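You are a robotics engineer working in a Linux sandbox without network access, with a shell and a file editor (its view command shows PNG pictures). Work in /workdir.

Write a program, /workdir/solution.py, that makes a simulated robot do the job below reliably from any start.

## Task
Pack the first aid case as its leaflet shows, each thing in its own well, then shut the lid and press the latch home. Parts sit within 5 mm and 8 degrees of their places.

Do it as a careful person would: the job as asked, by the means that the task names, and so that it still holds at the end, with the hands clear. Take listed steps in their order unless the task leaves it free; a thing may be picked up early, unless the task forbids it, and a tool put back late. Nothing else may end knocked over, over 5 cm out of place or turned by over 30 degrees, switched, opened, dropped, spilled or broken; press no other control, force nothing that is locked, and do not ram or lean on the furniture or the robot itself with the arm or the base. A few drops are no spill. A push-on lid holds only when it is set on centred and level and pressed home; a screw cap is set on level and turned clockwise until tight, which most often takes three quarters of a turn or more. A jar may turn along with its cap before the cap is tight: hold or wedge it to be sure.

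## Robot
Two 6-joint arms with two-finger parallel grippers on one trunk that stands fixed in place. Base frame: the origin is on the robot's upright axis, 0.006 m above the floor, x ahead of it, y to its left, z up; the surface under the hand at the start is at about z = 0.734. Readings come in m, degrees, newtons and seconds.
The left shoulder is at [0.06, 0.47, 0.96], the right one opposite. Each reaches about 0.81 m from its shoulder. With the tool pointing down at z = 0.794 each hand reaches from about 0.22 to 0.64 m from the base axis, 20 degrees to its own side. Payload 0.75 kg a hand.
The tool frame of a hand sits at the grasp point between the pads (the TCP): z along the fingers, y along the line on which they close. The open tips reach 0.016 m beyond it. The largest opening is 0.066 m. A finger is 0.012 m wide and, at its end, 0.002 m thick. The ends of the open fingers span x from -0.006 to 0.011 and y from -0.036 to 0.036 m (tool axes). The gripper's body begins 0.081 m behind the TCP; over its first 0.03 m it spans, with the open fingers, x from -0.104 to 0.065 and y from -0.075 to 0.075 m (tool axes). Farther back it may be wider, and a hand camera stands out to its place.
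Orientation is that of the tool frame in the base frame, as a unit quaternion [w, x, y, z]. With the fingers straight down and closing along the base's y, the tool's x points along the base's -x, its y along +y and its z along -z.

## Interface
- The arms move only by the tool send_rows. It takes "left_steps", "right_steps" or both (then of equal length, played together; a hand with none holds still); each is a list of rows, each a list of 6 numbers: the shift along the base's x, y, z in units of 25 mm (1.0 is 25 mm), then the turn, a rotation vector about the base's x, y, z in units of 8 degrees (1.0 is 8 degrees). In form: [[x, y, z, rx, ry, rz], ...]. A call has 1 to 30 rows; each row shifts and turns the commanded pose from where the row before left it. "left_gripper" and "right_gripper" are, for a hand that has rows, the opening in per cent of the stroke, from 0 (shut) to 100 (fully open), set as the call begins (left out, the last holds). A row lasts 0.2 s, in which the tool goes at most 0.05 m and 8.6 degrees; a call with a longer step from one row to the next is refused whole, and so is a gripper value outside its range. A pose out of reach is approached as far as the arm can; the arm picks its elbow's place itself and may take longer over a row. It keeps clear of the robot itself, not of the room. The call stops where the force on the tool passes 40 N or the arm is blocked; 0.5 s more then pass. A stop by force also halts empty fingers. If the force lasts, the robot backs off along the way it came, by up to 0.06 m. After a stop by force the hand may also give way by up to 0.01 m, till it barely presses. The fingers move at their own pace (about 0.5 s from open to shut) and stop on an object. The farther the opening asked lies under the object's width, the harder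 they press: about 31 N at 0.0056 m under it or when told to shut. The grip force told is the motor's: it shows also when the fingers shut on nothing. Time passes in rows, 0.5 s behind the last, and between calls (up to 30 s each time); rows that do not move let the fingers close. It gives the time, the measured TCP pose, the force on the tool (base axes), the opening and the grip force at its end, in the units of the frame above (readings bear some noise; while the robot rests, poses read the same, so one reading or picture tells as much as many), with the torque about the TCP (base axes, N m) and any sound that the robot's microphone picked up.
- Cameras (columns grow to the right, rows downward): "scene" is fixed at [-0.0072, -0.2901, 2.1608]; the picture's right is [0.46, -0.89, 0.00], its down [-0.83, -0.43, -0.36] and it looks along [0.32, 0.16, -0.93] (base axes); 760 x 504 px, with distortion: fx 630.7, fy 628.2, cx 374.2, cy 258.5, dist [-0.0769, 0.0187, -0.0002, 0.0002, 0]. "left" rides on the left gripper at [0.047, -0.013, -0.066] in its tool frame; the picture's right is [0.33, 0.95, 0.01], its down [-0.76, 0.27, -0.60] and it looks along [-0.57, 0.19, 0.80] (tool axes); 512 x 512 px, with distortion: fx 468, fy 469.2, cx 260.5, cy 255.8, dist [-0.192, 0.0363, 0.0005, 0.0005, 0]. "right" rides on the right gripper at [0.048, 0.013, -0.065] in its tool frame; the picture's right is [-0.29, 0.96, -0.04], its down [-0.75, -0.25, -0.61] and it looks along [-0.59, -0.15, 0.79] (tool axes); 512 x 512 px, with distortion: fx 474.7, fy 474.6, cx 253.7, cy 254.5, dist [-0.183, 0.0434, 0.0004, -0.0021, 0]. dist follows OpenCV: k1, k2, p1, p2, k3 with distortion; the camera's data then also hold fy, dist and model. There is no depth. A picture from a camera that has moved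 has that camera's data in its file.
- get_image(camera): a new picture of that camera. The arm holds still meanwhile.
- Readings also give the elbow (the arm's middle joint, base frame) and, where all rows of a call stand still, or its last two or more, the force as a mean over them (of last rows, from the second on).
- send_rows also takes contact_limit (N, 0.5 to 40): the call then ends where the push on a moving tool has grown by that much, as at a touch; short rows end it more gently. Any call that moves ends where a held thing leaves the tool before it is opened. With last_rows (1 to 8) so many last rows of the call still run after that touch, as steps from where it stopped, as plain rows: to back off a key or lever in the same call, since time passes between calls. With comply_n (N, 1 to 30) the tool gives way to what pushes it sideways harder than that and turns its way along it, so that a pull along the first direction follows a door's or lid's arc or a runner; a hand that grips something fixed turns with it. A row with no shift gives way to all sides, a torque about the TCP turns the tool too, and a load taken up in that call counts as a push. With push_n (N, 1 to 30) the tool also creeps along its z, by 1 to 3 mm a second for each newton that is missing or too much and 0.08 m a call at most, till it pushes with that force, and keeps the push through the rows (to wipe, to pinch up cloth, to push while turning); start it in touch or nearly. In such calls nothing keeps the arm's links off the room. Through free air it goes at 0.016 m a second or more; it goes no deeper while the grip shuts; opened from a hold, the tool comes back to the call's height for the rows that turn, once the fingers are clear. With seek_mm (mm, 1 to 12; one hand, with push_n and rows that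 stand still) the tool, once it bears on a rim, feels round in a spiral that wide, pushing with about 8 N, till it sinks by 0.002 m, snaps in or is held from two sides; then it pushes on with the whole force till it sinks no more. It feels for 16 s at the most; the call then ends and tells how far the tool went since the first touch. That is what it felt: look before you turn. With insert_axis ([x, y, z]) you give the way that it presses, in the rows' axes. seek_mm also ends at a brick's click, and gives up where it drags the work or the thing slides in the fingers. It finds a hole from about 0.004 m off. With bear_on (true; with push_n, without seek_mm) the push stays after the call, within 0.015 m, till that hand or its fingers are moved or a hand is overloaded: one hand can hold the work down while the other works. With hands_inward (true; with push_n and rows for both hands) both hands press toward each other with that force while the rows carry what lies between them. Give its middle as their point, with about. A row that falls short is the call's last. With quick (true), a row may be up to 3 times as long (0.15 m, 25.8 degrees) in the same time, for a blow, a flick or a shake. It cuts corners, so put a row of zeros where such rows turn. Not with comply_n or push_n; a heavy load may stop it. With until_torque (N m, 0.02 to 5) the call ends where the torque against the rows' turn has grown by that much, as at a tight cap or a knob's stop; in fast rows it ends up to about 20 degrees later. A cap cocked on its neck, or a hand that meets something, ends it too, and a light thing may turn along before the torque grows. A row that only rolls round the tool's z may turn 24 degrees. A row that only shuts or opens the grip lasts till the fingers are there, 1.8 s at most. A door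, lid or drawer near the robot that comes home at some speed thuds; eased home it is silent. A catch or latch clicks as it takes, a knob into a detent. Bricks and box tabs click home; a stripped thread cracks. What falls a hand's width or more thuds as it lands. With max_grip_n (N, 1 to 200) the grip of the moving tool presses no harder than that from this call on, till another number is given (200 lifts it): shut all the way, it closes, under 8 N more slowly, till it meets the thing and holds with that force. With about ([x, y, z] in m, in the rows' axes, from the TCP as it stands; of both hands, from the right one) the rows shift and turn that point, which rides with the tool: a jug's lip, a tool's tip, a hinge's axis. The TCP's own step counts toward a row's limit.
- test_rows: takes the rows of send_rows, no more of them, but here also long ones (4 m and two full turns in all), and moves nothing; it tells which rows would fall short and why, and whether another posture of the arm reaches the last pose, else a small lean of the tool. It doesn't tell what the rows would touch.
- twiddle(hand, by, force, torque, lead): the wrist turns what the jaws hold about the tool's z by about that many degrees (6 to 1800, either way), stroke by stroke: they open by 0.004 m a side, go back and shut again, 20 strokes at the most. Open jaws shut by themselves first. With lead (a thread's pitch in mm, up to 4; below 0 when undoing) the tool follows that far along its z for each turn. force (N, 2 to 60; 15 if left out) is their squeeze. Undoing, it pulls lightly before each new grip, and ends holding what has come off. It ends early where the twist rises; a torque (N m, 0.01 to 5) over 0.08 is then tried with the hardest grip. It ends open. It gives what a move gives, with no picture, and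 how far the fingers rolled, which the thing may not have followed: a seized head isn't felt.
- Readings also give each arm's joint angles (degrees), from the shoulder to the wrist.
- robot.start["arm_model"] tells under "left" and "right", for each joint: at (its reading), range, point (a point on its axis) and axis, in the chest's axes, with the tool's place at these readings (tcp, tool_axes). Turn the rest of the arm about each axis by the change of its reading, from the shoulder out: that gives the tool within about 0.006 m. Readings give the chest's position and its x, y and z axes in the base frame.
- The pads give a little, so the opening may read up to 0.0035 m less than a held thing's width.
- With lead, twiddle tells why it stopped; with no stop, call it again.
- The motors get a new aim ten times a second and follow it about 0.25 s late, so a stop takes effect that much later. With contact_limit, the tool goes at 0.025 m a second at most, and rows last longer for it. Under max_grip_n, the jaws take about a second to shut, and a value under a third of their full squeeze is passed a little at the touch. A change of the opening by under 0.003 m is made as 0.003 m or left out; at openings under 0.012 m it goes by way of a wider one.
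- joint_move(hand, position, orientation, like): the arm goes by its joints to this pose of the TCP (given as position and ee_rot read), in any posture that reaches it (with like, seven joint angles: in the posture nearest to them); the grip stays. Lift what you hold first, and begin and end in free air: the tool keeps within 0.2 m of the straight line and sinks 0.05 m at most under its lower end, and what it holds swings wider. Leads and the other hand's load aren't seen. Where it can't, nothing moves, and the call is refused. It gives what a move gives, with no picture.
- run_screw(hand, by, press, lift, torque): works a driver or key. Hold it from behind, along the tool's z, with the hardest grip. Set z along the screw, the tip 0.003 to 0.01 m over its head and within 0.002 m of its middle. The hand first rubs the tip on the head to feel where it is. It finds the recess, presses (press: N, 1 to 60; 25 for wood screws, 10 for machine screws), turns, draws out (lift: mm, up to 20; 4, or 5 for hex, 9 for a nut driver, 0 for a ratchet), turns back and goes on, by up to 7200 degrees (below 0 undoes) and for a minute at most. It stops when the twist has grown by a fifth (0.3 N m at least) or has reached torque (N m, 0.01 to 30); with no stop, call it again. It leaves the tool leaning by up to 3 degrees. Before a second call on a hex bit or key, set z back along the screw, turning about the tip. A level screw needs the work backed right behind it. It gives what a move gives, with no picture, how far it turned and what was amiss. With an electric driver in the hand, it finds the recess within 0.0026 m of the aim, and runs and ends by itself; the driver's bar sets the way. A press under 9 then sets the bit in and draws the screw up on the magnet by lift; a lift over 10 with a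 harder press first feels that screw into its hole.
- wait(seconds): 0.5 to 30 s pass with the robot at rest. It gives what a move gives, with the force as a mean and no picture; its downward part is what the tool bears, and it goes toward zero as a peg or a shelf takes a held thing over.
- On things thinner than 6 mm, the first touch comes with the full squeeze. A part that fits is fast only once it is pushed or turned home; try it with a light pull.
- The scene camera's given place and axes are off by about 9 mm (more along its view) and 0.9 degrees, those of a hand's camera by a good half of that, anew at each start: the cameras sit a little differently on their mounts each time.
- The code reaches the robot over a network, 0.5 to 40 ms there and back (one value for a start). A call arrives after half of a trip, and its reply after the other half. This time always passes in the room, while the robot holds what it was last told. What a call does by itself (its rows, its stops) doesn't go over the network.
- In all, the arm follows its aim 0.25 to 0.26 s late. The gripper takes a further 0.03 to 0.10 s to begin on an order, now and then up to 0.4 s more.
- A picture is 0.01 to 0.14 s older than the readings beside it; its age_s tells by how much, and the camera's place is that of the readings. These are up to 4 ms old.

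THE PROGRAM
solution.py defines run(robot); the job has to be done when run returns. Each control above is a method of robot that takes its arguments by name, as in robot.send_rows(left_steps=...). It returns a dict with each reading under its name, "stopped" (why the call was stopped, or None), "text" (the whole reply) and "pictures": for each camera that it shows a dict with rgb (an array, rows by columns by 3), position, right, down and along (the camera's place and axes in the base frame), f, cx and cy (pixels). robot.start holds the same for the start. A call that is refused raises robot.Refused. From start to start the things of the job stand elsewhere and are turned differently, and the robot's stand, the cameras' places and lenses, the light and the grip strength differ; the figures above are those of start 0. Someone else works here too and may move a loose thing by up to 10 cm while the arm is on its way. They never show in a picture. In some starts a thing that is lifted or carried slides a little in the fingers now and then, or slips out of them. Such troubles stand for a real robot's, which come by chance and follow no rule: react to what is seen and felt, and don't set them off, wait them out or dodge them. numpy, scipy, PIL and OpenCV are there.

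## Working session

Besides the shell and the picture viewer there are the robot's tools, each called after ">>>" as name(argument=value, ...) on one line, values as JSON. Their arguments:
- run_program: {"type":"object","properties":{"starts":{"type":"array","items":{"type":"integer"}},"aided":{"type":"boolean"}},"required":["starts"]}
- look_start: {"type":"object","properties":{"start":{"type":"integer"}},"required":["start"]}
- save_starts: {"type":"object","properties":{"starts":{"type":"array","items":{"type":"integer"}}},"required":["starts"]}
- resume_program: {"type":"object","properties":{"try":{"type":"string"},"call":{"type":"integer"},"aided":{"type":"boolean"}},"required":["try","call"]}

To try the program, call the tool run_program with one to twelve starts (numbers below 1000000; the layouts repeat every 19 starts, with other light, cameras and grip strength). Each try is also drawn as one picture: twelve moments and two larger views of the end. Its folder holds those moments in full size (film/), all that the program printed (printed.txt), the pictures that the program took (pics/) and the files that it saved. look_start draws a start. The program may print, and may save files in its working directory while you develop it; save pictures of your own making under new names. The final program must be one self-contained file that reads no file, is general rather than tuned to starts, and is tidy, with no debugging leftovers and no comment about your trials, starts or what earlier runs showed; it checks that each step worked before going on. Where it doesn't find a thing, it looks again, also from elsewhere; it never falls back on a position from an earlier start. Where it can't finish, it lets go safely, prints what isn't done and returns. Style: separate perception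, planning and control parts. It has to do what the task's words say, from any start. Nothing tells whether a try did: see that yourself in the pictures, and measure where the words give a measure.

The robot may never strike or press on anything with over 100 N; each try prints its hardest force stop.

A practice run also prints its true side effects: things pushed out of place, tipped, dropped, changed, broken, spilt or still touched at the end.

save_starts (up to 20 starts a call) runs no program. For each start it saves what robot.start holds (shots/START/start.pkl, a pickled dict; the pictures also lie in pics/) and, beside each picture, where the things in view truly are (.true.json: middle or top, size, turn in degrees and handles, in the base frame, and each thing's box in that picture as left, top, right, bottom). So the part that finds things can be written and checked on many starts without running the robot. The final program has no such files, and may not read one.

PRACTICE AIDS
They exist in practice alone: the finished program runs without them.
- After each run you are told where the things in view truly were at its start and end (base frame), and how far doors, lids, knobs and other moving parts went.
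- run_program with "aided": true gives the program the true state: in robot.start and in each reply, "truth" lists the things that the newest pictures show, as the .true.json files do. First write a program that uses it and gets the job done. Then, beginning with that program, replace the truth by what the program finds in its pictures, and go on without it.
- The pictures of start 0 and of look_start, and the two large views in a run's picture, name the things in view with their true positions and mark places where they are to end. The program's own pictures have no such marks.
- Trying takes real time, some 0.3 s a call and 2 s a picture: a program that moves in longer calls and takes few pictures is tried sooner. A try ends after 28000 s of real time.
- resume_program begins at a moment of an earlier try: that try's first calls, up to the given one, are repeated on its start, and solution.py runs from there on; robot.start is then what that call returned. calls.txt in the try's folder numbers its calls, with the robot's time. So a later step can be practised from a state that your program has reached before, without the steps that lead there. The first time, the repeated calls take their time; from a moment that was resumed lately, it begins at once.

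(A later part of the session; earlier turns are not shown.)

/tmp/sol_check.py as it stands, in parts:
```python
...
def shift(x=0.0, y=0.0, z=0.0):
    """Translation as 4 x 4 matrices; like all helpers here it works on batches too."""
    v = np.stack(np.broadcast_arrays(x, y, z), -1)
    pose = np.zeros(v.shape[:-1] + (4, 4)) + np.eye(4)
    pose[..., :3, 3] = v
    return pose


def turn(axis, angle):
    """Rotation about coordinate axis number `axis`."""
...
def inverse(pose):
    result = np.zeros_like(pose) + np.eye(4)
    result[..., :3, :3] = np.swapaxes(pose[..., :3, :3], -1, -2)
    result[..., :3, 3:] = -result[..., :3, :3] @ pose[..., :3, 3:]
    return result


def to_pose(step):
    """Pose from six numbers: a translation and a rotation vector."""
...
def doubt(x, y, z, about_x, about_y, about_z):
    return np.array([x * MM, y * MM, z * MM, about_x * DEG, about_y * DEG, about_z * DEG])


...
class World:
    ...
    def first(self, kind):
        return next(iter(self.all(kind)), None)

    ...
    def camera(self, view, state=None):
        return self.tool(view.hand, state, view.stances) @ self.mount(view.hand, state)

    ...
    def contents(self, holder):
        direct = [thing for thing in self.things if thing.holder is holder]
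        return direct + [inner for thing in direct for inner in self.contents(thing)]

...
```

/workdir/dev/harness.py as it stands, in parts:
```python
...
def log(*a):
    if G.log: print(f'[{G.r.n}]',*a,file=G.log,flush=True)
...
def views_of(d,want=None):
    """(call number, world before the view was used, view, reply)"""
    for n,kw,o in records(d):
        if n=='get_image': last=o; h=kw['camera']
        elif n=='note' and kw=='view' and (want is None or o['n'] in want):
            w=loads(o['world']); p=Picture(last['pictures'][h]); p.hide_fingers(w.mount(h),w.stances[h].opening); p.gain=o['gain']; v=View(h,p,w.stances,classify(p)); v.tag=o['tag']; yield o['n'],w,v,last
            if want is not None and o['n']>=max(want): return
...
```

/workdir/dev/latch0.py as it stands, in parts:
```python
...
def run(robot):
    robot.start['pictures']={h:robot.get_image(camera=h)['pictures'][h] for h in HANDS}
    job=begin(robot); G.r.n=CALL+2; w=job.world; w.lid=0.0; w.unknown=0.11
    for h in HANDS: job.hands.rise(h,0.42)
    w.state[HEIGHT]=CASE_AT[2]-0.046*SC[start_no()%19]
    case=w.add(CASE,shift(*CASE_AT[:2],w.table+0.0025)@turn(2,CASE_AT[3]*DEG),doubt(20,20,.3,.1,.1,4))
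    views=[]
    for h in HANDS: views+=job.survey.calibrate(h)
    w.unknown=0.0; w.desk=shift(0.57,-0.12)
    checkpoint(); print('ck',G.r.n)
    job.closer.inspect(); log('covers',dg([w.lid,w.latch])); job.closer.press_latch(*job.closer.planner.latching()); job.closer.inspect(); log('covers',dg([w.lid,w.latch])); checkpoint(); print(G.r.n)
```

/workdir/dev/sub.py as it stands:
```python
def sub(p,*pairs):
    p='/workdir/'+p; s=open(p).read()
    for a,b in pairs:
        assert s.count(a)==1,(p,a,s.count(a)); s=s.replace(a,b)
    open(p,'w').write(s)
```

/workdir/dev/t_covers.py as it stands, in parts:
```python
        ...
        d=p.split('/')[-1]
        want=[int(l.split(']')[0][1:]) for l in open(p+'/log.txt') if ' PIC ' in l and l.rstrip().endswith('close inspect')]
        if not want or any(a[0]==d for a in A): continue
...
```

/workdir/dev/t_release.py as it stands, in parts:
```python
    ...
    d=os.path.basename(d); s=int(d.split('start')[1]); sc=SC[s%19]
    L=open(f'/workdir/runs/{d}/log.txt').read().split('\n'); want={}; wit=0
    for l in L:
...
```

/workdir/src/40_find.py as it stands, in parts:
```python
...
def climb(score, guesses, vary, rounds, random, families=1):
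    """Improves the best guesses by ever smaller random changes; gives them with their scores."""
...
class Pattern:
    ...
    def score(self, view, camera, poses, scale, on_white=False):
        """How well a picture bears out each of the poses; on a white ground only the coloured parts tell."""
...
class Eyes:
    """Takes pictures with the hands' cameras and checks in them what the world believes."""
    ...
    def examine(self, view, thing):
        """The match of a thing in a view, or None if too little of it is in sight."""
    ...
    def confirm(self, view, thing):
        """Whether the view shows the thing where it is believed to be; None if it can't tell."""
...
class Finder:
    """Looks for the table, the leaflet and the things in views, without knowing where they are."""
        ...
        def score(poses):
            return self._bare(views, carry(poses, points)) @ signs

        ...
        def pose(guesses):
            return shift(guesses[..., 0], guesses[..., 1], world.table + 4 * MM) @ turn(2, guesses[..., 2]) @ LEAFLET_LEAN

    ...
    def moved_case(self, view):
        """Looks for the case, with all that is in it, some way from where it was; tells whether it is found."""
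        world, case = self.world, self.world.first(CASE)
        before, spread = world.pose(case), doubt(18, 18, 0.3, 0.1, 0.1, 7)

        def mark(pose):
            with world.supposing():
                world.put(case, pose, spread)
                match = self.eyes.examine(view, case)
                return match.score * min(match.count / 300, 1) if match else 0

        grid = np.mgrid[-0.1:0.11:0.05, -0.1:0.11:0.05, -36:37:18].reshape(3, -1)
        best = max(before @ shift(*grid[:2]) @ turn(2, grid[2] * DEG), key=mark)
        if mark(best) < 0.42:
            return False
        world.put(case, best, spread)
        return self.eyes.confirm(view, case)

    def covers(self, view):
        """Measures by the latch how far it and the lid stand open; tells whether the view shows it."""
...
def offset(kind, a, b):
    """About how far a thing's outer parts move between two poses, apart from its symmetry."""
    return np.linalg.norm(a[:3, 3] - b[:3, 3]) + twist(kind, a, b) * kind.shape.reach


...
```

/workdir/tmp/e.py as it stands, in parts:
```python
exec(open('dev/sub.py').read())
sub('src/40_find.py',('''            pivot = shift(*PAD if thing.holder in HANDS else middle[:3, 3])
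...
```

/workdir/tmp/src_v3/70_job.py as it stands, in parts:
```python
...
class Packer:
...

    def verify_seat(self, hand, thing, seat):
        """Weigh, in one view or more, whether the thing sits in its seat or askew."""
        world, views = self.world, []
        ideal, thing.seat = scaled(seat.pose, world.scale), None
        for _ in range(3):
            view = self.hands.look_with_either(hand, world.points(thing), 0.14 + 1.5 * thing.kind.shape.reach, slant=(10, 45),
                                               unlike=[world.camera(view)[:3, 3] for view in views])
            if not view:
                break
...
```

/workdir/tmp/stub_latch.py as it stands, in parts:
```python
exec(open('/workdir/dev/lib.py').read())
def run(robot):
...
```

```bash
cd /workdir && sed -n '93,230p' src/30_edges.py; sed -n '/^class Pattern/,/^class Eyes/p' src/40_find.py | head -70
```

```text
class EdgeMatch:
    """The visible edges of one shape, each with the picture's edges that it might belong to.

    A step is a small motion of the shape in its own frame; `spread` is a square root of the
    covariance that is believed for it.
    """

    CANDIDATES = 8

    def __init__(self, picture, shape, pose, others, up, spread, most):
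        edges = shape.edges_from(inverse(pose)[:3, 3])
        points = carry(pose, edges[:, :3])
        keep = np.flatnonzero((points[:, 2] > 0.015) & picture.shows(picture.project(points)))
        keep = thin_out(keep, 3 * most)
        solids = [(shape, pose)] + others
        depth = trace(solids, points[keep] / points[keep, 2:], up)[0]
        keep = thin_out(keep[depth > points[keep, 2] - 1.5 * MM], most)
        self.count = len(keep)
        if self.count < 8:
            return
        local, points, tangent = edges[keep, :3], points[keep], edges[keep, 3:] @ pose[:3, :3].T
        self.index, self.pixels = keep, picture.project(points)
        along = unit(picture.project(points + 1e-4 * tangent) - self.pixels)
        self.normals = np.c_[-along[:, 1], along[:, 0]]
        self.zoom = picture.focal / points[:, 2]
        slope = np.c_[self.normals, -(self.normals * points[:, :2]).sum(1) / points[:, 2]]
        slope = self.zoom[:, None] * slope @ pose[:3, :3]
        self.jacobian = np.c_[slope, np.cross(local, slope)]
        self.doubt = np.sqrt(np.mean(np.sum((self.jacobian @ spread) ** 2, 1)))
        self.range = int(np.clip(3.5 * self.doubt + 5, 7, 110))
        sides = [trace(solids, picture.rays(self.pixels + k * 1.2 * self.normals), up) for k in (-1, 1)]
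        self._search(picture, along, sides)

    def _search(self, picture, along, sides):
        offsets = np.arange(-self.range - 2, self.range + 3)
        track = self.pixels[:, None] + offsets[:, None] * self.normals[:, None]
        strips = [picture.colours(track + k * 2.0 * along[:, None]) for k in (-1, 0, 1)]
        strip = sum(strips) / 3
        across = np.linalg.norm(strip[:, 2:] - strip[:, :-2], axis=-1)
        lengthwise = np.linalg.norm(strips[2] - strips[0], axis=-1)[:, 2:-2] / 2
        before, peak, after = across[:, :-2], across[:, 1:-1], across[:, 2:]
        seen = strip[:, :-4], strip[:, 4:]
        contrast = peak / (3 + 0.02 * (seen[0] + seen[1]).mean(-1))
        quality = (peak > before) * (peak >= after) * picture.shows(track[:, 2:-2])
        quality = quality * contrast ** 2 / (contrast ** 2 + 1) * peak ** 2 / (peak ** 2 + 6 * lengthwise ** 2 + 1)
        for colour, (_, wanted, owner) in zip(seen, sides):
            tint = chroma(wanted)[:, None]
            miss = tint_distance(chroma(colour), tint) / (0.14 + 0.2 * np.linalg.norm(tint, axis=-1))
            floor = np.where(owner == 0, 0.15, 0.6)[:, None]
            quality = quality * (floor + (1 - floor) * np.exp(-0.5 * miss ** 2))
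        step = np.log((sides[1][1] + 15) / (sides[0][1] + 15))
        agreement = (unit(np.log((seen[1] + 15) / (seen[0] + 15))) * unit(step)[:, None]).sum(-1)
        trust = np.clip(np.linalg.norm(step, axis=-1), 0, np.where((sides[0][2] == 0) & (sides[1][2] == 0), 0.9, 0.6))
        quality = quality * (1 - trust[:, None] * np.clip(0.8 - agreement, 0, 1))
        place = offsets[2:-2] + np.clip(0.5 * (after - before) / (2 * peak - before - after + 1e-6), -0.5, 0.5)
        best = np.argsort(-quality, 1)[:, :self.CANDIDATES]
        self.place, self.quality = np.take_along_axis(place, best, 1), np.take_along_axis(quality, best, 1)

    def _support(self, moved, width):
        return self.quality * np.exp(-0.5 * ((self.place - moved[..., None]) / width) ** 2)

    def explore(self, mean, spread, random):
        """The step that fits best, by a random search that narrows down from the belief."""
        effect, start = self.jacobian @ spread, self.jacobian @ mean
        grid = np.arange(-self.range - 3, self.range + 3.01, 0.5)
        rows = np.arange(self.count) * len(grid)
        guesses = random.normal(size=(2500 if self.doubt > 6 else 600, 6)) * 1.2
        width, jitter = max(1.2, 0.22 * self.doubt), 0.35
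        inner = np.linalg.cholesky(np.linalg.inv(effect.T @ effect / self.count / max(self.doubt / 2, 1) ** 2 + np.eye(6)))
        for _ in range(7):
            table = self._support(np.tile(grid[:, None], self.count), width).max(-1).T
            table[:, [0, -1]] = 0
            cell = np.clip(np.round((guesses @ effect.T + start - grid[0]) * 2), 0, len(grid) - 1)
            score = table.ravel()[cell.astype(int) + rows].mean(1) - 0.002 * (guesses ** 2).sum(1)
            elite = guesses[np.argsort(-score)[:25]]
            guesses = np.vstack([elite, np.repeat(elite, 16, 0) + jitter * random.normal(size=(400, 6)) @ inner.T])
            width, jitter = max(1.2, 0.68 * width), 0.72 * jitter
        return mean + spread @ elite[0]

    def refine(self, step, mean, spread):
        """Least squares from `step` on; leaves the measurement in `normal`, `pull` and `score`."""
        noise = np.hypot(0.6, 0.2 * MM * self.zoom)
        for widen in (3.0, 3.0, 2.2, 2.2, 1.6, 1.6, 1.6):
            support = self._support(self.jacobian @ step, widen * noise[:, None])
            self.target = self.place[np.arange(self.count), support.argmax(1)]
            self.weight = support.max(1)
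            weighted = self.jacobian.T * self.weight / noise ** 2 * min(1.0, 70 / self.count)
            self.normal, self.pull = weighted @ self.jacobian, weighted @ self.target
            step = mean + spread @ np.linalg.solve(spread.T @ self.normal @ spread + np.eye(6),
                                                   spread.T @ (self.pull - self.normal @ mean))
        self.score = self.weight.mean()
        return step


def thin_out(items, most):
    return items[np.linspace(0, len(items) - 1, most).astype(int)] if len(items) > most else items


def fit_pose(picture, shape, believed, spread, others, up):
    """Fits a shape to a picture; gives None where too little of it is in view."""
    random, pose = np.random.default_rng(0), believed
    for stage in range(4):
        mean = to_step(inverse(pose) @ believed)
        narrow = (1.0, 0.25, 0.0, 0.0)[stage]
        match = EdgeMatch(picture, shape, pose, others, up, spread * narrow, 250 if narrow else 600)
        if match.count < 8:
            return None
        step = np.zeros(6)
        if match.doubt > 1.0:
            step = match.explore(mean * (stage == 0), spread * narrow, random)
        step = match.refine(step, mean, spread)
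        if stage < 3:
            pose = pose @ to_pose(step)
    match.about, match.pose = pose, pose @ to_pose(step)
    match.surprise = np.linalg.norm(np.linalg.solve(spread, step - mean))
    return match


class Pattern:
    """Points on a shape with their colours, and points just around it that should lack them."""

    def __init__(self, kind, random):
        shape, rows = kind.shape, []
        for way in unit(random.normal(size=(150, 3)) + 2.5 * Z * (kind in (CASE, TRAY))):
            eye = shape.middle + way
            rays = shape.middle + random.uniform(-1, 1, (30, 3)) * shape.half - eye
            depth, normal, colour = shape.cast(eye, rays)
            rows.append(np.c_[eye + depth[:, None] * rays, normal, colour][np.isfinite(depth)])
        rows = np.vstack(rows)
        colours = palette_odds(chroma(rows[:, 6:])).argmax(1)
        share = np.bincount(colours)[colours] ** -0.7
        picks = random.choice(len(rows), 200 if kind is CASE else 90, False, share / share.sum())
        self.points, self.normals, self.colours = rows[picks, :3], rows[picks, 3:6], colours[picks]
        ways = unit(random.normal(size=(600, 3)))
        height = shape.skin[:500] @ ways.T
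        outermost = (height > height.max(0) - 1.5 * MM) * random.uniform(size=height.shape)
        picks = np.flatnonzero(outermost.any(1))[:90]
        self.ways = ways[outermost[picks].argmax(1)]
        self.halo, self.contrast = shape.skin[picks] + 5 * MM * self.ways, 0.1 if kind is CASE else 0.6
        self.own = {IS_GREEN} if kind is LATCH else set(self.colours)

    def score(self, view, camera, poses, scale, on_white=False):
        """How well a picture bears out each of the poses; on a white ground only the coloured parts tell."""
        poses = scaled(inverse(camera) @ poses, 1 / scale).astype(np.float32)
        towards = unit(inverse(poses)[:, :3, 3])
        u, v = view.cells(carry(poses, self.points.astype(np.float32)))
        facing, agreement = np.maximum(towards @ self.normals.T, 0), view.classes[v, u, self.colours]
        telling = np.maximum(agreement, view.classes[v, u, IN_VIEW]).clip(255 if on_white else 80)
        facing *= (self.colours != IS_WHITE) | (not on_white)
        inside = (facing * agreement).sum(1) / ((facing * telling).sum(1) + 1e-9)
        u, v = view.cells(carry(poses, self.halo.astype(np.float32)))
        grazing = np.exp(-(towards @ self.ways.T / 0.3) ** 2)
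        outside = np.max([view.classes[v, u, colour] for colour in self.own], 0) / 255
        return inside - self.contrast * (grazing * outside).sum(1) / (grazing.sum(1) + 1e-9)


def detail(image, seen):
    """The part of an image that is seen, without its grain and its shading."""
    fine, coarse = (cv2.GaussianBlur(image * seen, (0, 0), size) / (cv2.GaussianBlur(seen, (0, 0), size) + 1e-6)
                    for size in (1.5, 4))
    return (fine - coarse) * seen


class Eyes:
```

```bash
cd /workdir && sed -n '/^def climb/,/^$/p' src/*.py; cat > tmp/e1.py <<'E'
exec(open('dev/sub.py').read())
sub('src/40_find.py',
('''        before, spread = world.pose(case), doubt(18, 18, 0.3, 0.1, 0.1, 7)

        def mark(pose):
''','''        before, camera, spread = world.pose(case), world.camera(view), doubt(7, 7, 0.3, 0.1, 0.1, 4)
        parts = [(thing.kind, world.pose(thing)) for thing in [case, *world.contents(case)]] + [(LATCH, world.covers()[1][1])]

        def colouring(poses):
            return sum(self.patterns[kind].score(view, camera, poses @ inverse(before) @ pose, world.scale, kind is not CASE)
                       * (3 if kind is CASE else 1) for kind, pose in parts)

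        def vary(poses, noise):
            return poses @ to_pose(noise * doubt(12, 12, 0, 0, 0, 7))

        def mark(pose):
'''),
('''        grid = np.mgrid[-0.1:0.11:0.05, -0.1:0.11:0.05, -36:37:18].reshape(3, -1)
        best = max(before @ shift(*grid[:2]) @ turn(2, grid[2] * DEG), key=mark)
        if mark(best) < 0.42:
''','''        guesses = vary(before, self.random.uniform(-9, 9, (4000, 6)))
        guesses = climb(colouring, guesses[np.argsort(-colouring(guesses))[:12]], vary, 8, self.random, 12)[0]
        best = max([*guesses, *vary(np.repeat(guesses, 6, 0), self.random.normal(size=(6 * len(guesses), 6)))], key=mark)
        if mark(best) < 0.33:
'''))
E
python3 tmp/e1.py; cat > tmp/t2.py <<'E'
exec(open('/workdir/dev/lib.py').read())
rng=np.random.default_rng(1)
for d in sys.argv[1:]:
    L=list(open(f'runs/{d}/log.txt')); f=lambda s:[int(l.split(']')[0][1:]) for l in L if s in l and 'PIC' in l]
    ks=f('close inspect')+f('calibrate')[1::5]+f('verify_seat')[2::5]; out=[]
    for n,w,v,o in views_of(d,ks):
        E=Eyes(None,w); F=Finder(w,E); c=w.first(CASE); m=E.examine(v,c); E.confirm(v,c); P=w.pose(c)
        w.put(c,P@shift(*rng.uniform(-.07,.07,2))@turn(2,rng.uniform(-.5,.5)),doubt(1,1,.3,.1,.1,1)); t=time.time()
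        r=F.moved_case(v); out.append(f"{n} {m.score:.2f} {'ok' if r and offset(CASE,P,w.pose(c))<.003 else 'WRONG' if r else 'MISS'}")
    print(d,' | '.join(out),round(time.time()-t))
E
python3 tmp/t2.py 065_start5700 065_start5701 065_start5702 065_start5718 & python3 tmp/t2.py 065_start5703 065_start5706 065_start5707; wait
```

```text
def climb(score, guesses, vary, rounds, random, families=1):
    """Improves the best guesses by ever smaller random changes; gives them with their scores."""
    for size in np.geomspace(1, 0.12, rounds):
        brood = np.concatenate([guesses[None], vary(guesses, size * random.normal(size=(400 // families, len(guesses), 6)))])
        scores = score(brood.reshape((-1,) + guesses.shape[1:])).reshape(brood.shape[:2])
        guesses = brood[scores.argmax(0), np.arange(len(guesses))]
    return guesses, scores.max(0)

065_start5703 13 0.69 WRONG | 26 0.67 WRONG | 152 0.76 ok | 318 0.70 ok | 489 0.71 ok | 585 0.74 ok | 598 0.48 ok | 628 0.68 MISS 6
065_start5700 12 0.64 WRONG | 25 0.53 WRONG | 352 0.66 ok | 471 0.67 ok | 687 0.65 ok | 791 0.49 ok | 804 0.38 MISS | 835 0.60 ok 14Traceback (most recent call last):
  File "/workdir/tmp/t2.py", line 9, in <module>
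    r=F.moved_case(v); out.append(f"{n} {m.score:.2f} {'ok' if r and offset(CASE,P,w.pose(c))<.003 else 'WRONG' if r else 'MISS'}")
                                         ^^^^^^^
AttributeError: 'NoneType' object has no attribute 'score'
Traceback (most recent call last):
  File "/workdir/tmp/t2.py", line 9, in <module>
    r=F.moved_case(v); out.append(f"{n} {m.score:.2f} {'ok' if r and offset(CASE,P,w.pose(c))<.003 else 'WRONG' if r else 'MISS'}")
                                         ^^^^^^^
AttributeError: 'NoneType' object has no attribute 'score'
```

```bash
cd /workdir; ls src; wc -l src/*; cat tmp/t2.py; ls runs | tail -20
```

```text
00_geometry.py
10_shape.py
15_robot.py
20_things.py
30_edges.py
35_world.py
40_find.py
50_plan.py
55_tasks.py
57_closing.py
60_control.py
70_job.py
80_close.py
90_run.py
    85 src/00_geometry.py
   178 src/10_shape.py
   104 src/15_robot.py
   292 src/20_things.py
   210 src/30_edges.py
   298 src/35_world.py
   456 src/40_find.py
   243 src/50_plan.py
   458 src/55_tasks.py
   129 src/57_closing.py
   147 src/60_control.py
   570 src/70_job.py
    94 src/80_close.py
    83 src/90_run.py
  3347 total
exec(open('/workdir/dev/lib.py').read())
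rng=np.random.default_rng(1)
for d in sys.argv[1:]:
    L=list(open(f'runs/{d}/log.txt')); f=lambda s:[int(l.split(']')[0][1:]) for l in L if s in l and 'PIC' in l]
    ks=f('close inspect')+f('calibrate')[1::5]+f('verify_seat')[2::5]; out=[]
    for n,w,v,o in views_of(d,ks):
        E=Eyes(None,w); F=Finder(w,E); c=w.first(CASE); m=E.examine(v,c); E.confirm(v,c); P=w.pose(c)
        w.put(c,P@shift(*rng.uniform(-.07,.07,2))@turn(2,rng.uniform(-.5,.5)),doubt(1,1,.3,.1,.1,1)); t=time.time()
        r=F.moved_case(v); out.append(f"{n} {m.score:.2f} {'ok' if r and offset(CASE,P,w.pose(c))<.003 else 'WRONG' if r else 'MISS'}")
    print(d,' | '.join(out),round(time.time()-t))
077_start7600
077_start7601
077_start7604
077_start7608
077_start7609
077_start7612
077_start7618
078_start7618
079_start7618
080_start7618
081_start7618
082_start7618
083_start7618
084_start7618
085_start7618
086_start7618
087_start7618
088_start7618
089_start7618
090_start7618
```

```bash
cd /workdir; cat src/40_find.py
```

```text
# The tints that each colour takes: chroma and its spread, first when pale or shaded, then when full.
PALETTE = np.array([[(-0.09, -0.09, 0.030), (-0.12, -0.13, 0.040)], [(-0.02, -0.06, 0.035), (0.03, 0.07, 0.045)],
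                    [(0.14, -0.11, 0.045), (0.11, -0.24, 0.050)], [(0.07, -0.45, 0.070), (0.16, -1.70, 0.120)],
                    [(0.04, 0.22, 0.060), (0.45, 0.80, 0.150)], [(-0.19, 0.01, 0.045), (-0.40, 0.25, 0.110)],
                    [(0.28, -0.28, 0.070), (0.62, -0.75, 0.160)], [(0.45, -0.01, 0.100), (1.30, 0.00, 0.270)],
                    [(-0.35, -0.24, 0.070), (-1.20, -0.60, 0.180)]], np.float32)
IS_TABLE, IS_WHITE, IS_BEIGE, IS_YELLOW, IS_PURPLE, IS_BLUE, IS_BROWN, IS_RED, IS_GREEN, IN_VIEW = range(10)


def palette_odds(tints):
    start, run = PALETTE[:, 0].T, (PALETTE[:, 1] - PALETTE[:, 0]).T
    red, blue = (tints[..., k, None] - start[k] for k in (0, 1))
    part = np.clip((red * run[0] + blue * run[1]) / (run[0] ** 2 + run[1] ** 2), 0, 1)
    return np.exp(-0.5 * ((red - part * run[0]) ** 2 + (blue - part * run[1]) ** 2) / (start[2] + part * run[2]) ** 2)


def classify(picture):
    """For every second pixel, how well it passes for each colour of the palette (0 to 255)."""
    rgb, valid = picture.gain * cv2.blur(picture.raw, (3, 3))[::2, ::2], picture.valid[::2, ::2]
    light = np.log(rgb.max(-1) + 15)
    light -= np.percentile(light[valid], 50) if valid.any() else 0
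    odds = palette_odds(chroma(rgb))
    odds /= np.maximum(odds.max(-1, keepdims=True), 0.03)
    odds[..., IS_WHITE] *= np.clip(2 * light + 2.3, 0, 1)
    return (255 * valid[..., None] * np.dstack([odds, valid])).astype(np.uint8)


def on_plane(camera, rays, height):
    """Where a camera's rays meet a level plane."""
    rays = rays @ camera[:3, :3].T
    return camera[:3, 3] + rays * (height - camera[2, 3]) / np.minimum(rays[..., 2:], -1e-3)


def climb(score, guesses, vary, rounds, random, families=1):
    """Improves the best guesses by ever smaller random changes; gives them with their scores."""
    for size in np.geomspace(1, 0.12, rounds):
        brood = np.concatenate([guesses[None], vary(guesses, size * random.normal(size=(400 // families, len(guesses), 6)))])
        scores = score(brood.reshape((-1,) + guesses.shape[1:])).reshape(brood.shape[:2])
        guesses = brood[scores.argmax(0), np.arange(len(guesses))]
    return guesses, scores.max(0)


class Pattern:
    """Points on a shape with their colours, and points just around it that should lack them."""

    def __init__(self, kind, random):
        shape, rows = kind.shape, []
        for way in unit(random.normal(size=(150, 3)) + 2.5 * Z * (kind in (CASE, TRAY))):
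            eye = shape.middle + way
            rays = shape.middle + random.uniform(-1, 1, (30, 3)) * shape.half - eye
            depth, normal, colour = shape.cast(eye, rays)
            rows.append(np.c_[eye + depth[:, None] * rays, normal, colour][np.isfinite(depth)])
        rows = np.vstack(rows)
        colours = palette_odds(chroma(rows[:, 6:])).argmax(1)
        share = np.bincount(colours)[colours] ** -0.7
        picks = random.choice(len(rows), 200 if kind is CASE else 90, False, share / share.sum())
        self.points, self.normals, self.colours = rows[picks, :3], rows[picks, 3:6], colours[picks]
        ways = unit(random.normal(size=(600, 3)))
        height = shape.skin[:500] @ ways.T
        outermost = (height > height.max(0) - 1.5 * MM) * random.uniform(size=height.shape)
        picks = np.flatnonzero(outermost.any(1))[:90]
        self.ways = ways[outermost[picks].argmax(1)]
        self.halo, self.contrast = shape.skin[picks] + 5 * MM * self.ways, 0.1 if kind is CASE else 0.6
        self.own = {IS_GREEN} if kind is LATCH else set(self.colours)

    def score(self, view, camera, poses, scale, on_white=False):
        """How well a picture bears out each of the poses; on a white ground only the coloured parts tell."""
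        poses = scaled(inverse(camera) @ poses, 1 / scale).astype(np.float32)
        towards = unit(inverse(poses)[:, :3, 3])
        u, v = view.cells(carry(poses, self.points.astype(np.float32)))
        facing, agreement = np.maximum(towards @ self.normals.T, 0), view.classes[v, u, self.colours]
        telling = np.maximum(agreement, view.classes[v, u, IN_VIEW]).clip(255 if on_white else 80)
        facing *= (self.colours != IS_WHITE) | (not on_white)
        inside = (facing * agreement).sum(1) / ((facing * telling).sum(1) + 1e-9)
        u, v = view.cells(carry(poses, self.halo.astype(np.float32)))
        grazing = np.exp(-(towards @ self.ways.T / 0.3) ** 2)
        outside = np.max([view.classes[v, u, colour] for colour in self.own], 0) / 255
        return inside - self.contrast * (grazing * outside).sum(1) / (grazing.sum(1) + 1e-9)


def detail(image, seen):
    """The part of an image that is seen, without its grain and its shading."""
    fine, coarse = (cv2.GaussianBlur(image * seen, (0, 0), size) / (cv2.GaussianBlur(seen, (0, 0), size) + 1e-6)
                    for size in (1.5, 4))
    return (fine - coarse) * seen


class Eyes:
    """Takes pictures with the hands' cameras and checks in them what the world believes."""

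    def __init__(self, robot, world):
        self.robot, self.world, self.random = robot, world, np.random.default_rng(0)
        self.tints = {hand: np.zeros((100, 100)) for hand in HANDS}
        self.gains = {hand: np.ones(3, np.float32) for hand in HANDS}

    def take(self, hand):
        world = self.world
        picture = Picture(self.robot.get_image(camera=hand)["pictures"][hand])
        picture.hide_fingers(world.mount(hand), world.stances[hand].opening)
        picture.gain = self.gains[hand]
        view = View(hand, picture, world.stances)
        if world.camera(view)[2, 3] > world.table + 0.33:
            self._balance(view)
        view.classes = classify(picture)
        return view

    def _balance(self, view):
        """Set the camera's colour gains so that the commonest tint on the table is the table's."""
        picture, camera = view.picture, self.world.camera(view)
        pixels = np.argwhere(picture.valid[::8, ::8])[:, ::-1] * 8
        spots = on_plane(camera, picture.rays(pixels), self.world.table)
        bare = trace(self.world.solids(camera), picture.rays(pixels), Z)[2] < 0
        u, v = pixels[bare & (np.abs(spots[:, 0] - 0.43) < 0.17) & (np.abs(spots[:, 1] + 0.1) < 0.45)].T
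        self.tints[view.hand] += np.histogram2d(*chroma(cv2.blur(picture.rgb, (7, 7))[v, u]).T, 100, [(-0.6, 0.4)] * 2)[0]
        counts = cv2.GaussianBlur(self.tints[view.hand], (0, 0), 2.5)
        if counts.sum() > 300:
            tint = np.array(np.unravel_index(counts.argmax(), counts.shape)) / 100 - 0.595
            self.gains[view.hand][[0, 2]] = np.exp(1.1 * (chroma(TABLE) - tint))

    def likeness(self, view, thing, pose):
        """The share of a thing, posed so in the camera, that is in view, and how well its colours agree."""
        shape, picture = self.world.looks(thing.kind), view.picture
        grid = np.mgrid[-0.9:1:0.3, -0.9:1:0.3, -0.9:1:0.3].reshape(3, -1).T
        points = carry(pose, shape.middle + grid * shape.half)
        rays = points / np.maximum(points[:, 2:], 1e-3)
        depth, _, colour = shape.cast(inverse(pose)[:3, 3], rays @ pose[:3, :3])
        others = self.world.solids(self.world.camera(view), [thing], view.stances)
        seen = (depth < trace(others, rays, Z)[0]) & picture.shows(picture.project(points))
        u, v = view.cells(points[seen])
        agreement = view.classes[v, u, palette_odds(chroma(colour[seen])).argmax(1)] / 255
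        rgb = picture.raw[2 * v, 2 * u]
        telling = np.where((rgb.min(-1) > 170) | (rgb.max(-1) < 80), np.maximum(agreement, 0.2), 1)  # glare and deep shade
        return seen.sum() / max(np.isfinite(depth).sum(), 1), agreement.sum() / max(telling.sum(), 1)

    def legibility(self, view, thing, pose):
        """How well the view shows the print of a thing, if it is posed so in the camera."""
        picture, total = view.picture, 0.0
        others = self.world.solids(self.world.camera(view), [thing], view.stances)
        for face in thing.kind.prints:
            points = carry(pose, face.points.reshape(-1, 3))
            pixels, facing = picture.project(points), -unit(points.mean(0)) @ pose[:3, :3] @ face.normal
            seen = picture.shows(pixels) & (points[:, 2] < trace(others, points / points[:, 2:], Z)[0])
            if facing < 0.2 or seen.mean() < 0.4:
                continue
            seen, pixels = seen.reshape(face.ink.shape).astype(float), pixels.reshape(*face.ink.shape, 2).astype(np.float32)
            brightness = np.log(cv2.remap(picture.rgb[..., 1], pixels, None, cv2.INTER_LINEAR) + 10.0)
            a, b = (unit(detail(image, seen).ravel()) for image in (brightness, face.ink))
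            total += max(a @ b, 0) ** 2 * seen.mean()
        return total

    def examine(self, view, thing):
        """The match of a thing in a view, or None if too little of it is in sight."""
        if self.likeness(view, thing, self.world.seen_from(view, thing))[0] < 0.06:
            return None
        match = self.world.match(view, thing)
        if match is None or match.count < 25:
            return None
        match.share, match.colour = self.likeness(view, thing, match.pose)
        if thing.kind.soft and match.colour > 0.75:  # a dent takes some of its edges away
            match.score += 0.4 * np.clip(0.5 - match.score, 0, match.score)
        return match

    def confirm(self, view, thing):
        """Whether the view shows the thing where it is believed to be; None if it can't tell."""
        match = self.examine(view, thing)
        if match is None:
            return None
        mark = match.score * np.clip(match.colour / 0.6, 0.58, 1)
        if mark > (0.2 if thing.holder in HANDS or thing.kind.soft else 0.28) and match.surprise < 7:
            self.world.absorb(view, thing, match)
            return True
        return False if match.share > 0.3 else None

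    def confirm_case(self, view):
        """Like `confirm`, for the case; once its lid is shut, the bold edges of its latch count too."""
        world, case = self.world, self.world.first(CASE)
        seen = self.confirm(view, case)
        if world.lid < 4 * DEG:
            latch = world.add(LATCH, world.covers()[1][1], doubt(0.7, 0.7, 0.7, 3, 0.2, 0.2), case)
            seen = self.confirm(view, latch) or seen
            world.things.remove(latch)
        return seen

    def has_moved(self, view, thing, spread):
        """Whether the thing fits the view clearly better if it is allowed to have moved by so much."""
        stayed = self.examine(view, thing)
        with self.world.supposing():
            self.world.loosen(thing, spread)
            moved = self.examine(view, thing)
        return bool(stayed and moved) and moved.score > max(1.12 * stayed.score, 0.25)

    def certain(self, view, thing):
        """Like `confirm`, but for a thing that may not be there at all."""
        match = self.examine(view, thing)
        if match is None or match.share < 0.6 or match.score < thing.kind.proof or match.score * match.colour < 0.22:
            return False
        self.world.absorb(view, thing, match)
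        return True

    def suppose(self, views, thing, pose, spread):
        """How well the views show a thing near a pose in its holder, and where they put it there."""
        world = self.world
        with world.supposing():
            world.put(thing, world.frame(thing.holder) @ pose, spread, thing.holder)
            marks = []
            for view in views + views[:-1]:
                world.forget_drift(view.hand)
                if isinstance(thing.holder, Thing):
                    self.confirm(view, thing.holder)
                match = self.examine(view, thing)
                marks.append(match.score * min(match.colour / thing.kind.vivid, 1) ** 2 if match else 0)
                if match:
                    world.absorb(view, thing, match)
            return np.mean(marks[-len(views):]), inverse(world.frame(thing.holder)) @ world.pose(thing)

    def best_fit(self, views, thing, pose, spread):
        """The best of many suppositions, scattered ever closer around a pose in the holder."""
        best = self.suppose(views, thing, pose, spread)
        for size in np.repeat([2.0, 1.0], [22, 8]):
            middle = pose if size > 1 else best[1]
            guess = shift(*middle[:3, 3]) @ to_pose(size * spread * self.random.normal(size=6)) @ scaled(middle, 0)
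            best = max(best, self.suppose(views, thing, guess, spread), key=lambda fit: fit[0])
        return best

    def in_sight(self, view, points):
        camera, world = self.world.camera(view), self.world
        local = carry(inverse(camera), points) / world.scale
        solids = world.solids(camera, (), view.stances)
        solids += [(shape, scaled(inverse(camera) @ pose, 1 / world.scale)) for shape, pose in world.covers()]
        clear = trace(solids, local / np.maximum(local[:, 2:], 1e-3), Z)[0] > local[:, 2] - 0.01
        return clear & view.picture.shows(view.picture.project(local)) & (local[:, 2] < 0.85)


class Finder:
    """Looks for the table, the leaflet and the things in views, without knowing where they are."""

    def __init__(self, world, eyes):
        self.world, self.eyes = world, eyes
        self.random = np.random.default_rng(0)
        self.patterns = {kind: Pattern(kind, self.random) for kind in [CASE, *(seat.kind for seat in SEATS), LATCH]}

    def _bare(self, views, points):
        """How surely the views show the bare table at each point; 0.4 where none can tell."""
        world, total, count = self.world, 0.04, 0.1
        hiding = [(CASE_BULK, world.within(CASE, np.eye(4)))] + world.covers()
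        for view in views:
            camera, shown = inverse(world.camera(view)), view.picture.valid[::2, ::2].astype(np.uint8)
            for shape, pose in hiding:
                outline = np.column_stack(view.cells(carry(camera @ pose, shape.skin * world.scale)))
                cv2.fillConvexPoly(shown, cv2.convexHull(outline.astype(np.int32)), 0)
            u, v = view.cells(carry(camera, points))
            bare = (view.classes[v, u, IS_TABLE] > 200) & (view.classes[v, u, IS_WHITE] < 80)
            total, count = total + bare * shown[v, u], count + shown[v, u]
        return total / count

    def desk(self, views):
        """Fits the table's outline: bare table just inside it and none just outside."""
        run = np.linspace(-1, 1, 25)
        border = np.vstack([np.c_[run, 0 * run + k][:, ::order] for k in (-1, 1) for order in (1, -1)])
        rings = [border * (DESK + k * MM) for k in (-70, -35, -12, 12, 35, 70)]
        points, signs = np.pad(np.vstack(rings), ((0, 0), (0, 1))) + self.world.table * Z, np.repeat([1, -1], 300)

        def score(poses):
            return self._bare(views, carry(poses, points)) @ signs

        self.world.desk = climb(score, shift(0.57, -0.12)[None],
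                                lambda poses, noise: poses @ to_pose(noise * doubt(30, 80, 0, 0, 0, 4)),
                                9, self.random)[0][0]

    def leaflet(self, views):
        """Fits the board by its place, turn and width: it hides the table, which shows all round it."""
        world = self.world
        along, up = np.linspace(-0.5, 0.5, 15), np.linspace(0, 0.35, 8)
        border = np.r_[np.c_[0 * along, along], np.c_[up, 0 * up + 0.5], np.c_[up, 0 * up - 0.5]]
        outward = np.repeat([(-1, 0), (0, 1), (0, -1)], (15, 8, 8), 0)
        rings = np.pad([border + k * outward for k in (-0.12, -0.05, -0.015, 0.015, 0.05, 0.12)], ((0, 0), (0, 0), (0, 1)))

        def pose(guesses):
            return shift(guesses[..., 0], guesses[..., 1], world.table + 4 * MM) @ turn(2, guesses[..., 2]) @ LEAFLET_LEAN

        def score(guesses):
            points = carry(pose(guesses), rings.reshape(-1, 3) * guesses[:, 3, None, None])
            return self._bare(views, points) @ np.repeat([-1, 1], 3 * len(border)) - ((guesses[:, 3] - 0.42) / 0.03) ** 2

        guesses = self.random.uniform([0.45, -0.75, -0.4, 0.42], [0.85, 0.45, 0.4, 0.42], (2500, 4))
        guesses = guesses[np.argsort(-score(guesses))[:4]]
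        guesses, scores = climb(score, guesses, lambda g, noise: g + noise[..., :4] * [0.015, 0.025, 0.08, 0.02],
                                8, self.random, 4)
        best = guesses[scores.argmax()]
        world.leaflet = leaflet_shape(best[3] + 0.012), pose(best)

    def _use_up(self, views, placed, also=()):
        """Strike from the views the colours that these shapes, with their poses and scales, account for."""
        for view in views:
            camera = inverse(self.world.camera(view))
            for shape, pose, scale in placed:
                pose = scaled(camera @ pose, 1 / scale)
                u, v = view.cells(carry(pose, shape.skin))
                cells = np.mgrid[u.min():u.max():2, v.min():v.max():2].reshape(2, -1).T
                depth, _, colour = shape.cast(inverse(pose)[:3, 3], view.picture.rays(2 * cells) @ pose[:3, :3])
                (u, v), colour = cells[np.isfinite(depth)].T, colour[np.isfinite(depth)]
                used = np.zeros_like(view.classes)
                for struck in (palette_odds(chroma(colour)).argmax(1), IN_VIEW, *also):
                    used[v, u, struck] = 1
                view.classes[cv2.dilate(used, np.ones((3, 3))) > 0] = 0

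    def _candidates(self, kind, sought, views, fallen_at):
        """The most promising poses of one of the sought kinds, by its colours alone."""
        world, pattern, random, tumbled = self.world, self.patterns[kind], self.random, fallen_at is not None
        least = 0.2 if tumbled or kind is CASE or len(sought) > 3 else 0.0  # the last few may be veiled or in deep shade
        enough = 20 if tumbled else 2 + 5 * sought.count(kind)
        cameras = [world.camera(view) for view in views]
        key = np.bincount(pattern.colours,
                          np.where(pattern.colours == IS_WHITE, 0.01, 1 + 9 * (pattern.colours == IS_YELLOW))).argmax()
        rests = scaled(np.array(kind.rests), world.scale)
        seeds = [np.zeros((0, 4, 4))]
        for view, camera in zip(views, cameras):
            cells = np.argwhere(view.classes[..., key] > 150)[:, ::-1]
            spots = on_plane(camera, view.picture.rays(2 * cells), world.table + 0.05)
            cells = cells[np.linalg.norm((spots - fallen_at)[:, :2], axis=1) < 0.18 if tumbled else world.over_desk(spots)]
            if len(cells) < 12:
                continue
            count = 6000 if tumbled else 1500
            poses = turn(2, random.uniform(0, 2 * np.pi, count)) @ rests[random.integers(-len(rests), len(rests), count).clip(0)]
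            poses[:, 2, 3] += world.table
            if tumbled:
                poses = shift(z=random.uniform(0, 0.1, count)) @ poses @ to_pose(
                    random.normal(size=(count, 6)) * doubt(0, 0, 0, 25, 25, 25))
            marks = carry(poses, random.choice(pattern.points[pattern.colours == key], (count, 1)) * world.scale)[:, 0]
            poses[:, :3, 3] += on_plane(camera, view.picture.rays(2 * random.choice(cells, count)), marks[:, 2:]) - marks
            seeds.append(poses[np.argsort(-pattern.score(view, camera, poses, world.scale, tumbled))[:count // 15]])

        def score(poses):
            scores = [pattern.score(view, camera, poses, world.scale, tumbled) for view, camera in zip(views, cameras)]
            tipped = np.abs(np.abs(poses[:, 2, 2]) - abs(rests[0, 2, 2]))
            return np.average(np.sort(scores, 0)[:-4:-1], 0, (5, 3, 2)[:len(views)]) - 0.1 * tipped * (not tumbled)

        def vary(poses, noise):
            steps = noise * doubt(6, 6, 6 * tumbled, 15 * tumbled, 15 * tumbled, 15)
            return shift(*np.moveaxis(poses[:, :3, 3], -1, 0)) @ to_pose(steps) @ scaled(poses, 0)

        def distinct(poses, scores, most):
            chosen = []
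            for pose in poses[np.argsort(-scores)[:(scores > least).sum()]]:
                if len(chosen) < most and all(offset(kind, pose, other) > 0.02 for other in chosen):
                    chosen.append(pose)
            return np.array(chosen)

        seeds = np.concatenate(seeds)
        seeds = seeds[world.over_desk(seeds[:, :3, 3])]
        seeds = distinct(seeds, score(seeds), 2 * enough)
        return distinct(*climb(score, seeds, vary, 6 + 14 * tumbled, random, 12), enough) if len(seeds) else []

    def _try(self, kind, pose, views, spread):
        """How well the best views show the thing near this pose, and the pose that they give."""
        world, pattern = self.world, self.patterns[kind]
        with world.supposing():
            thing = world.add(kind, pose, spread)
            merits = [pattern.score(view, world.camera(view), pose[None], world.scale)[0] for view in views]
            best, marks = [views[k] for k in np.argsort(merits)[:-4:-1]], []
            for view in best:
                world.forget_drift(view.hand)
                match = self.eyes.examine(view, thing)
                if match and match.score > 0.2 and match.share > 0.3:
                    world.absorb(view, thing, match)
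                    marks.append(match.score * match.colour)
            fitted = shift(*pose[:3, 3]) @ to_pose(world.state[thing.slot]) @ scaled(pose, 0)
        usual = abs(abs(pose[2, 2]) - abs(kind.rests[0][2, 2])) < 0.5
        return sum(sorted(marks)[-2:]) / min(len(views), 2) * (1 if usual else 0.7), fitted

    def things(self, kinds, views, spread, fallen_at=None):
        """Adds to the world those of the kinds (one entry for each thing) that the views show.

        They rest on the bare table, unless they have fallen at a given place: there they may lie anyhow.
        """
        world, wanted, found, tumbled = self.world, list(kinds), [], fallen_at is not None
        if not views:
            return found
        views = [View(view.hand, view.picture, view.stances, classify(view.picture)) for view in views]
        known = [(thing.kind.shape, world.pose(thing)) for thing in world.things] + world.covers()
        self._use_up(views, [(*pair, world.scale) for pair in known])
        if world.leaflet:
            self._use_up(views, [(*world.leaflet, 1)], (IS_WHITE, IS_BEIGE))
        for rank in range(3):  # other things have white parts, so the white carton comes last
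            group = [kind for kind in dict.fromkeys(kinds) if {TRAY: 0, WHITE_CARTON: 2}.get(kind, 1) == rank]
            trials = [(*self._try(kind, pose @ turn(2, spin), views, spread), kind) for kind in group
                      for pose in self._candidates(kind, kinds, views, fallen_at) for spin in (0, np.pi)[:1 + (kind is TRAY)]]
            for mark, pose, kind in sorted(trials, key=lambda trial: -trial[0]):
                free = not any(self._overlap(kind, pose, thing, tumbled) for thing in world.things)
                if mark > 0.4 * kind.proof and kind in wanted and free and world.over_desk(pose[None, :3, 3])[0]:
                    wanted.remove(kind)
                    found.append(world.add(kind, pose @ turn(2, kind.round * tumbled * heading(pose[2, :2])), spread / 2))
                    self._use_up(views, [(kind.shape, pose, world.scale)])
        return found

    def moved_case(self, view):
        """Looks for the case, with all that is in it, some way from where it was; tells whether it is found."""
        world, case = self.world, self.world.first(CASE)
        before, camera, spread = world.pose(case), world.camera(view), doubt(7, 7, 0.3, 0.1, 0.1, 4)
        parts = [(thing.kind, world.pose(thing)) for thing in [case, *world.contents(case)]] + [(LATCH, world.covers()[1][1])]

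        def colouring(poses):
            return sum(self.patterns[kind].score(view, camera, poses @ inverse(before) @ pose, world.scale, kind is not CASE)
                       * (3 if kind is CASE else 1) for kind, pose in parts)

        def vary(poses, noise):
            return poses @ to_pose(noise * doubt(12, 12, 0, 0, 0, 7))

        def mark(pose):
            with world.supposing():
                world.put(case, pose, spread)
                match = self.eyes.examine(view, case)
                return match.score * min(match.count / 300, 1) if match else 0

        guesses = vary(before, self.random.uniform(-9, 9, (4000, 6)))
        guesses = climb(colouring, guesses[np.argsort(-colouring(guesses))[:12]], vary, 8, self.random, 12)[0]
        best = max([*guesses, *vary(np.repeat(guesses, 6, 0), self.random.normal(size=(6 * len(guesses), 6)))], key=mark)
        if mark(best) < 0.33:
            return False
        world.put(case, best, spread)
        return self.eyes.confirm(view, case)

    def covers(self, view):
        """Measures by the latch how far it and the lid stand open; tells whether the view shows it."""
        world, case, fits = self.world, self.world.first(CASE), [(0.42, None)]
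        for lids, angle in itertools.product((np.arange(116) * DEG, np.array([world.lid])), np.arange(0, 81, 10) * DEG):
            poses = world.within(CASE, latch_pose(lids, angle))
            guess = poses[self.patterns[LATCH].score(view, world.camera(view), poses, world.scale).argmax()]
            with world.supposing():
                thing = world.add(LATCH, guess, doubt(0.7, 2, 2, 6, 0.2, 0.2), case)
                if (match := self.eyes.examine(view, thing)) and match.share > 0.6:
                    world.absorb(view, thing, match)
                    fits.append((match.score * min(match.colour / 0.6, 1), inverse(world.pose(case)) @ world.pose(thing)))
        pose = max(fits, key=lambda fit: fit[0])[1]
        if pose is not None:
            world.lid, world.latch = np.maximum(cover_angles(scaled(pose, 1 / world.scale)), 0)
        return pose is not None

    def _overlap(self, kind, pose, thing, tumbled):
        blocks = (CASE_BULK if thing.kind is CASE and not tumbled else thing.kind.shape).blocks
        core = kind.shape.middle + (kind.shape.skin[:100] - kind.shape.middle) * np.linspace(0, 0.7, 100)[:, None]
        points = carry(scaled(inverse(self.world.pose(thing)) @ pose, 1 / self.world.scale), core)
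        return block_distance(points[:, None] - blocks[:, :3], blocks[:, 3:]).min() < -0.8 * MM


def offset(kind, a, b):
    """About how far a thing's outer parts move between two poses, apart from its symmetry."""
    return np.linalg.norm(a[:3, 3] - b[:3, 3]) + twist(kind, a, b) * kind.shape.reach


def twist(kind, a, b):
    """The angle between two poses of a thing, apart from its symmetry."""
    turns = (inverse(a) @ b @ kind.symmetry)[:, :3, :3]
    return np.arccos(np.clip((turns[:, 2, 2] if kind.round else (np.trace(turns, 0, 1, 2) - 1) / 2).max(), -1, 1))
```

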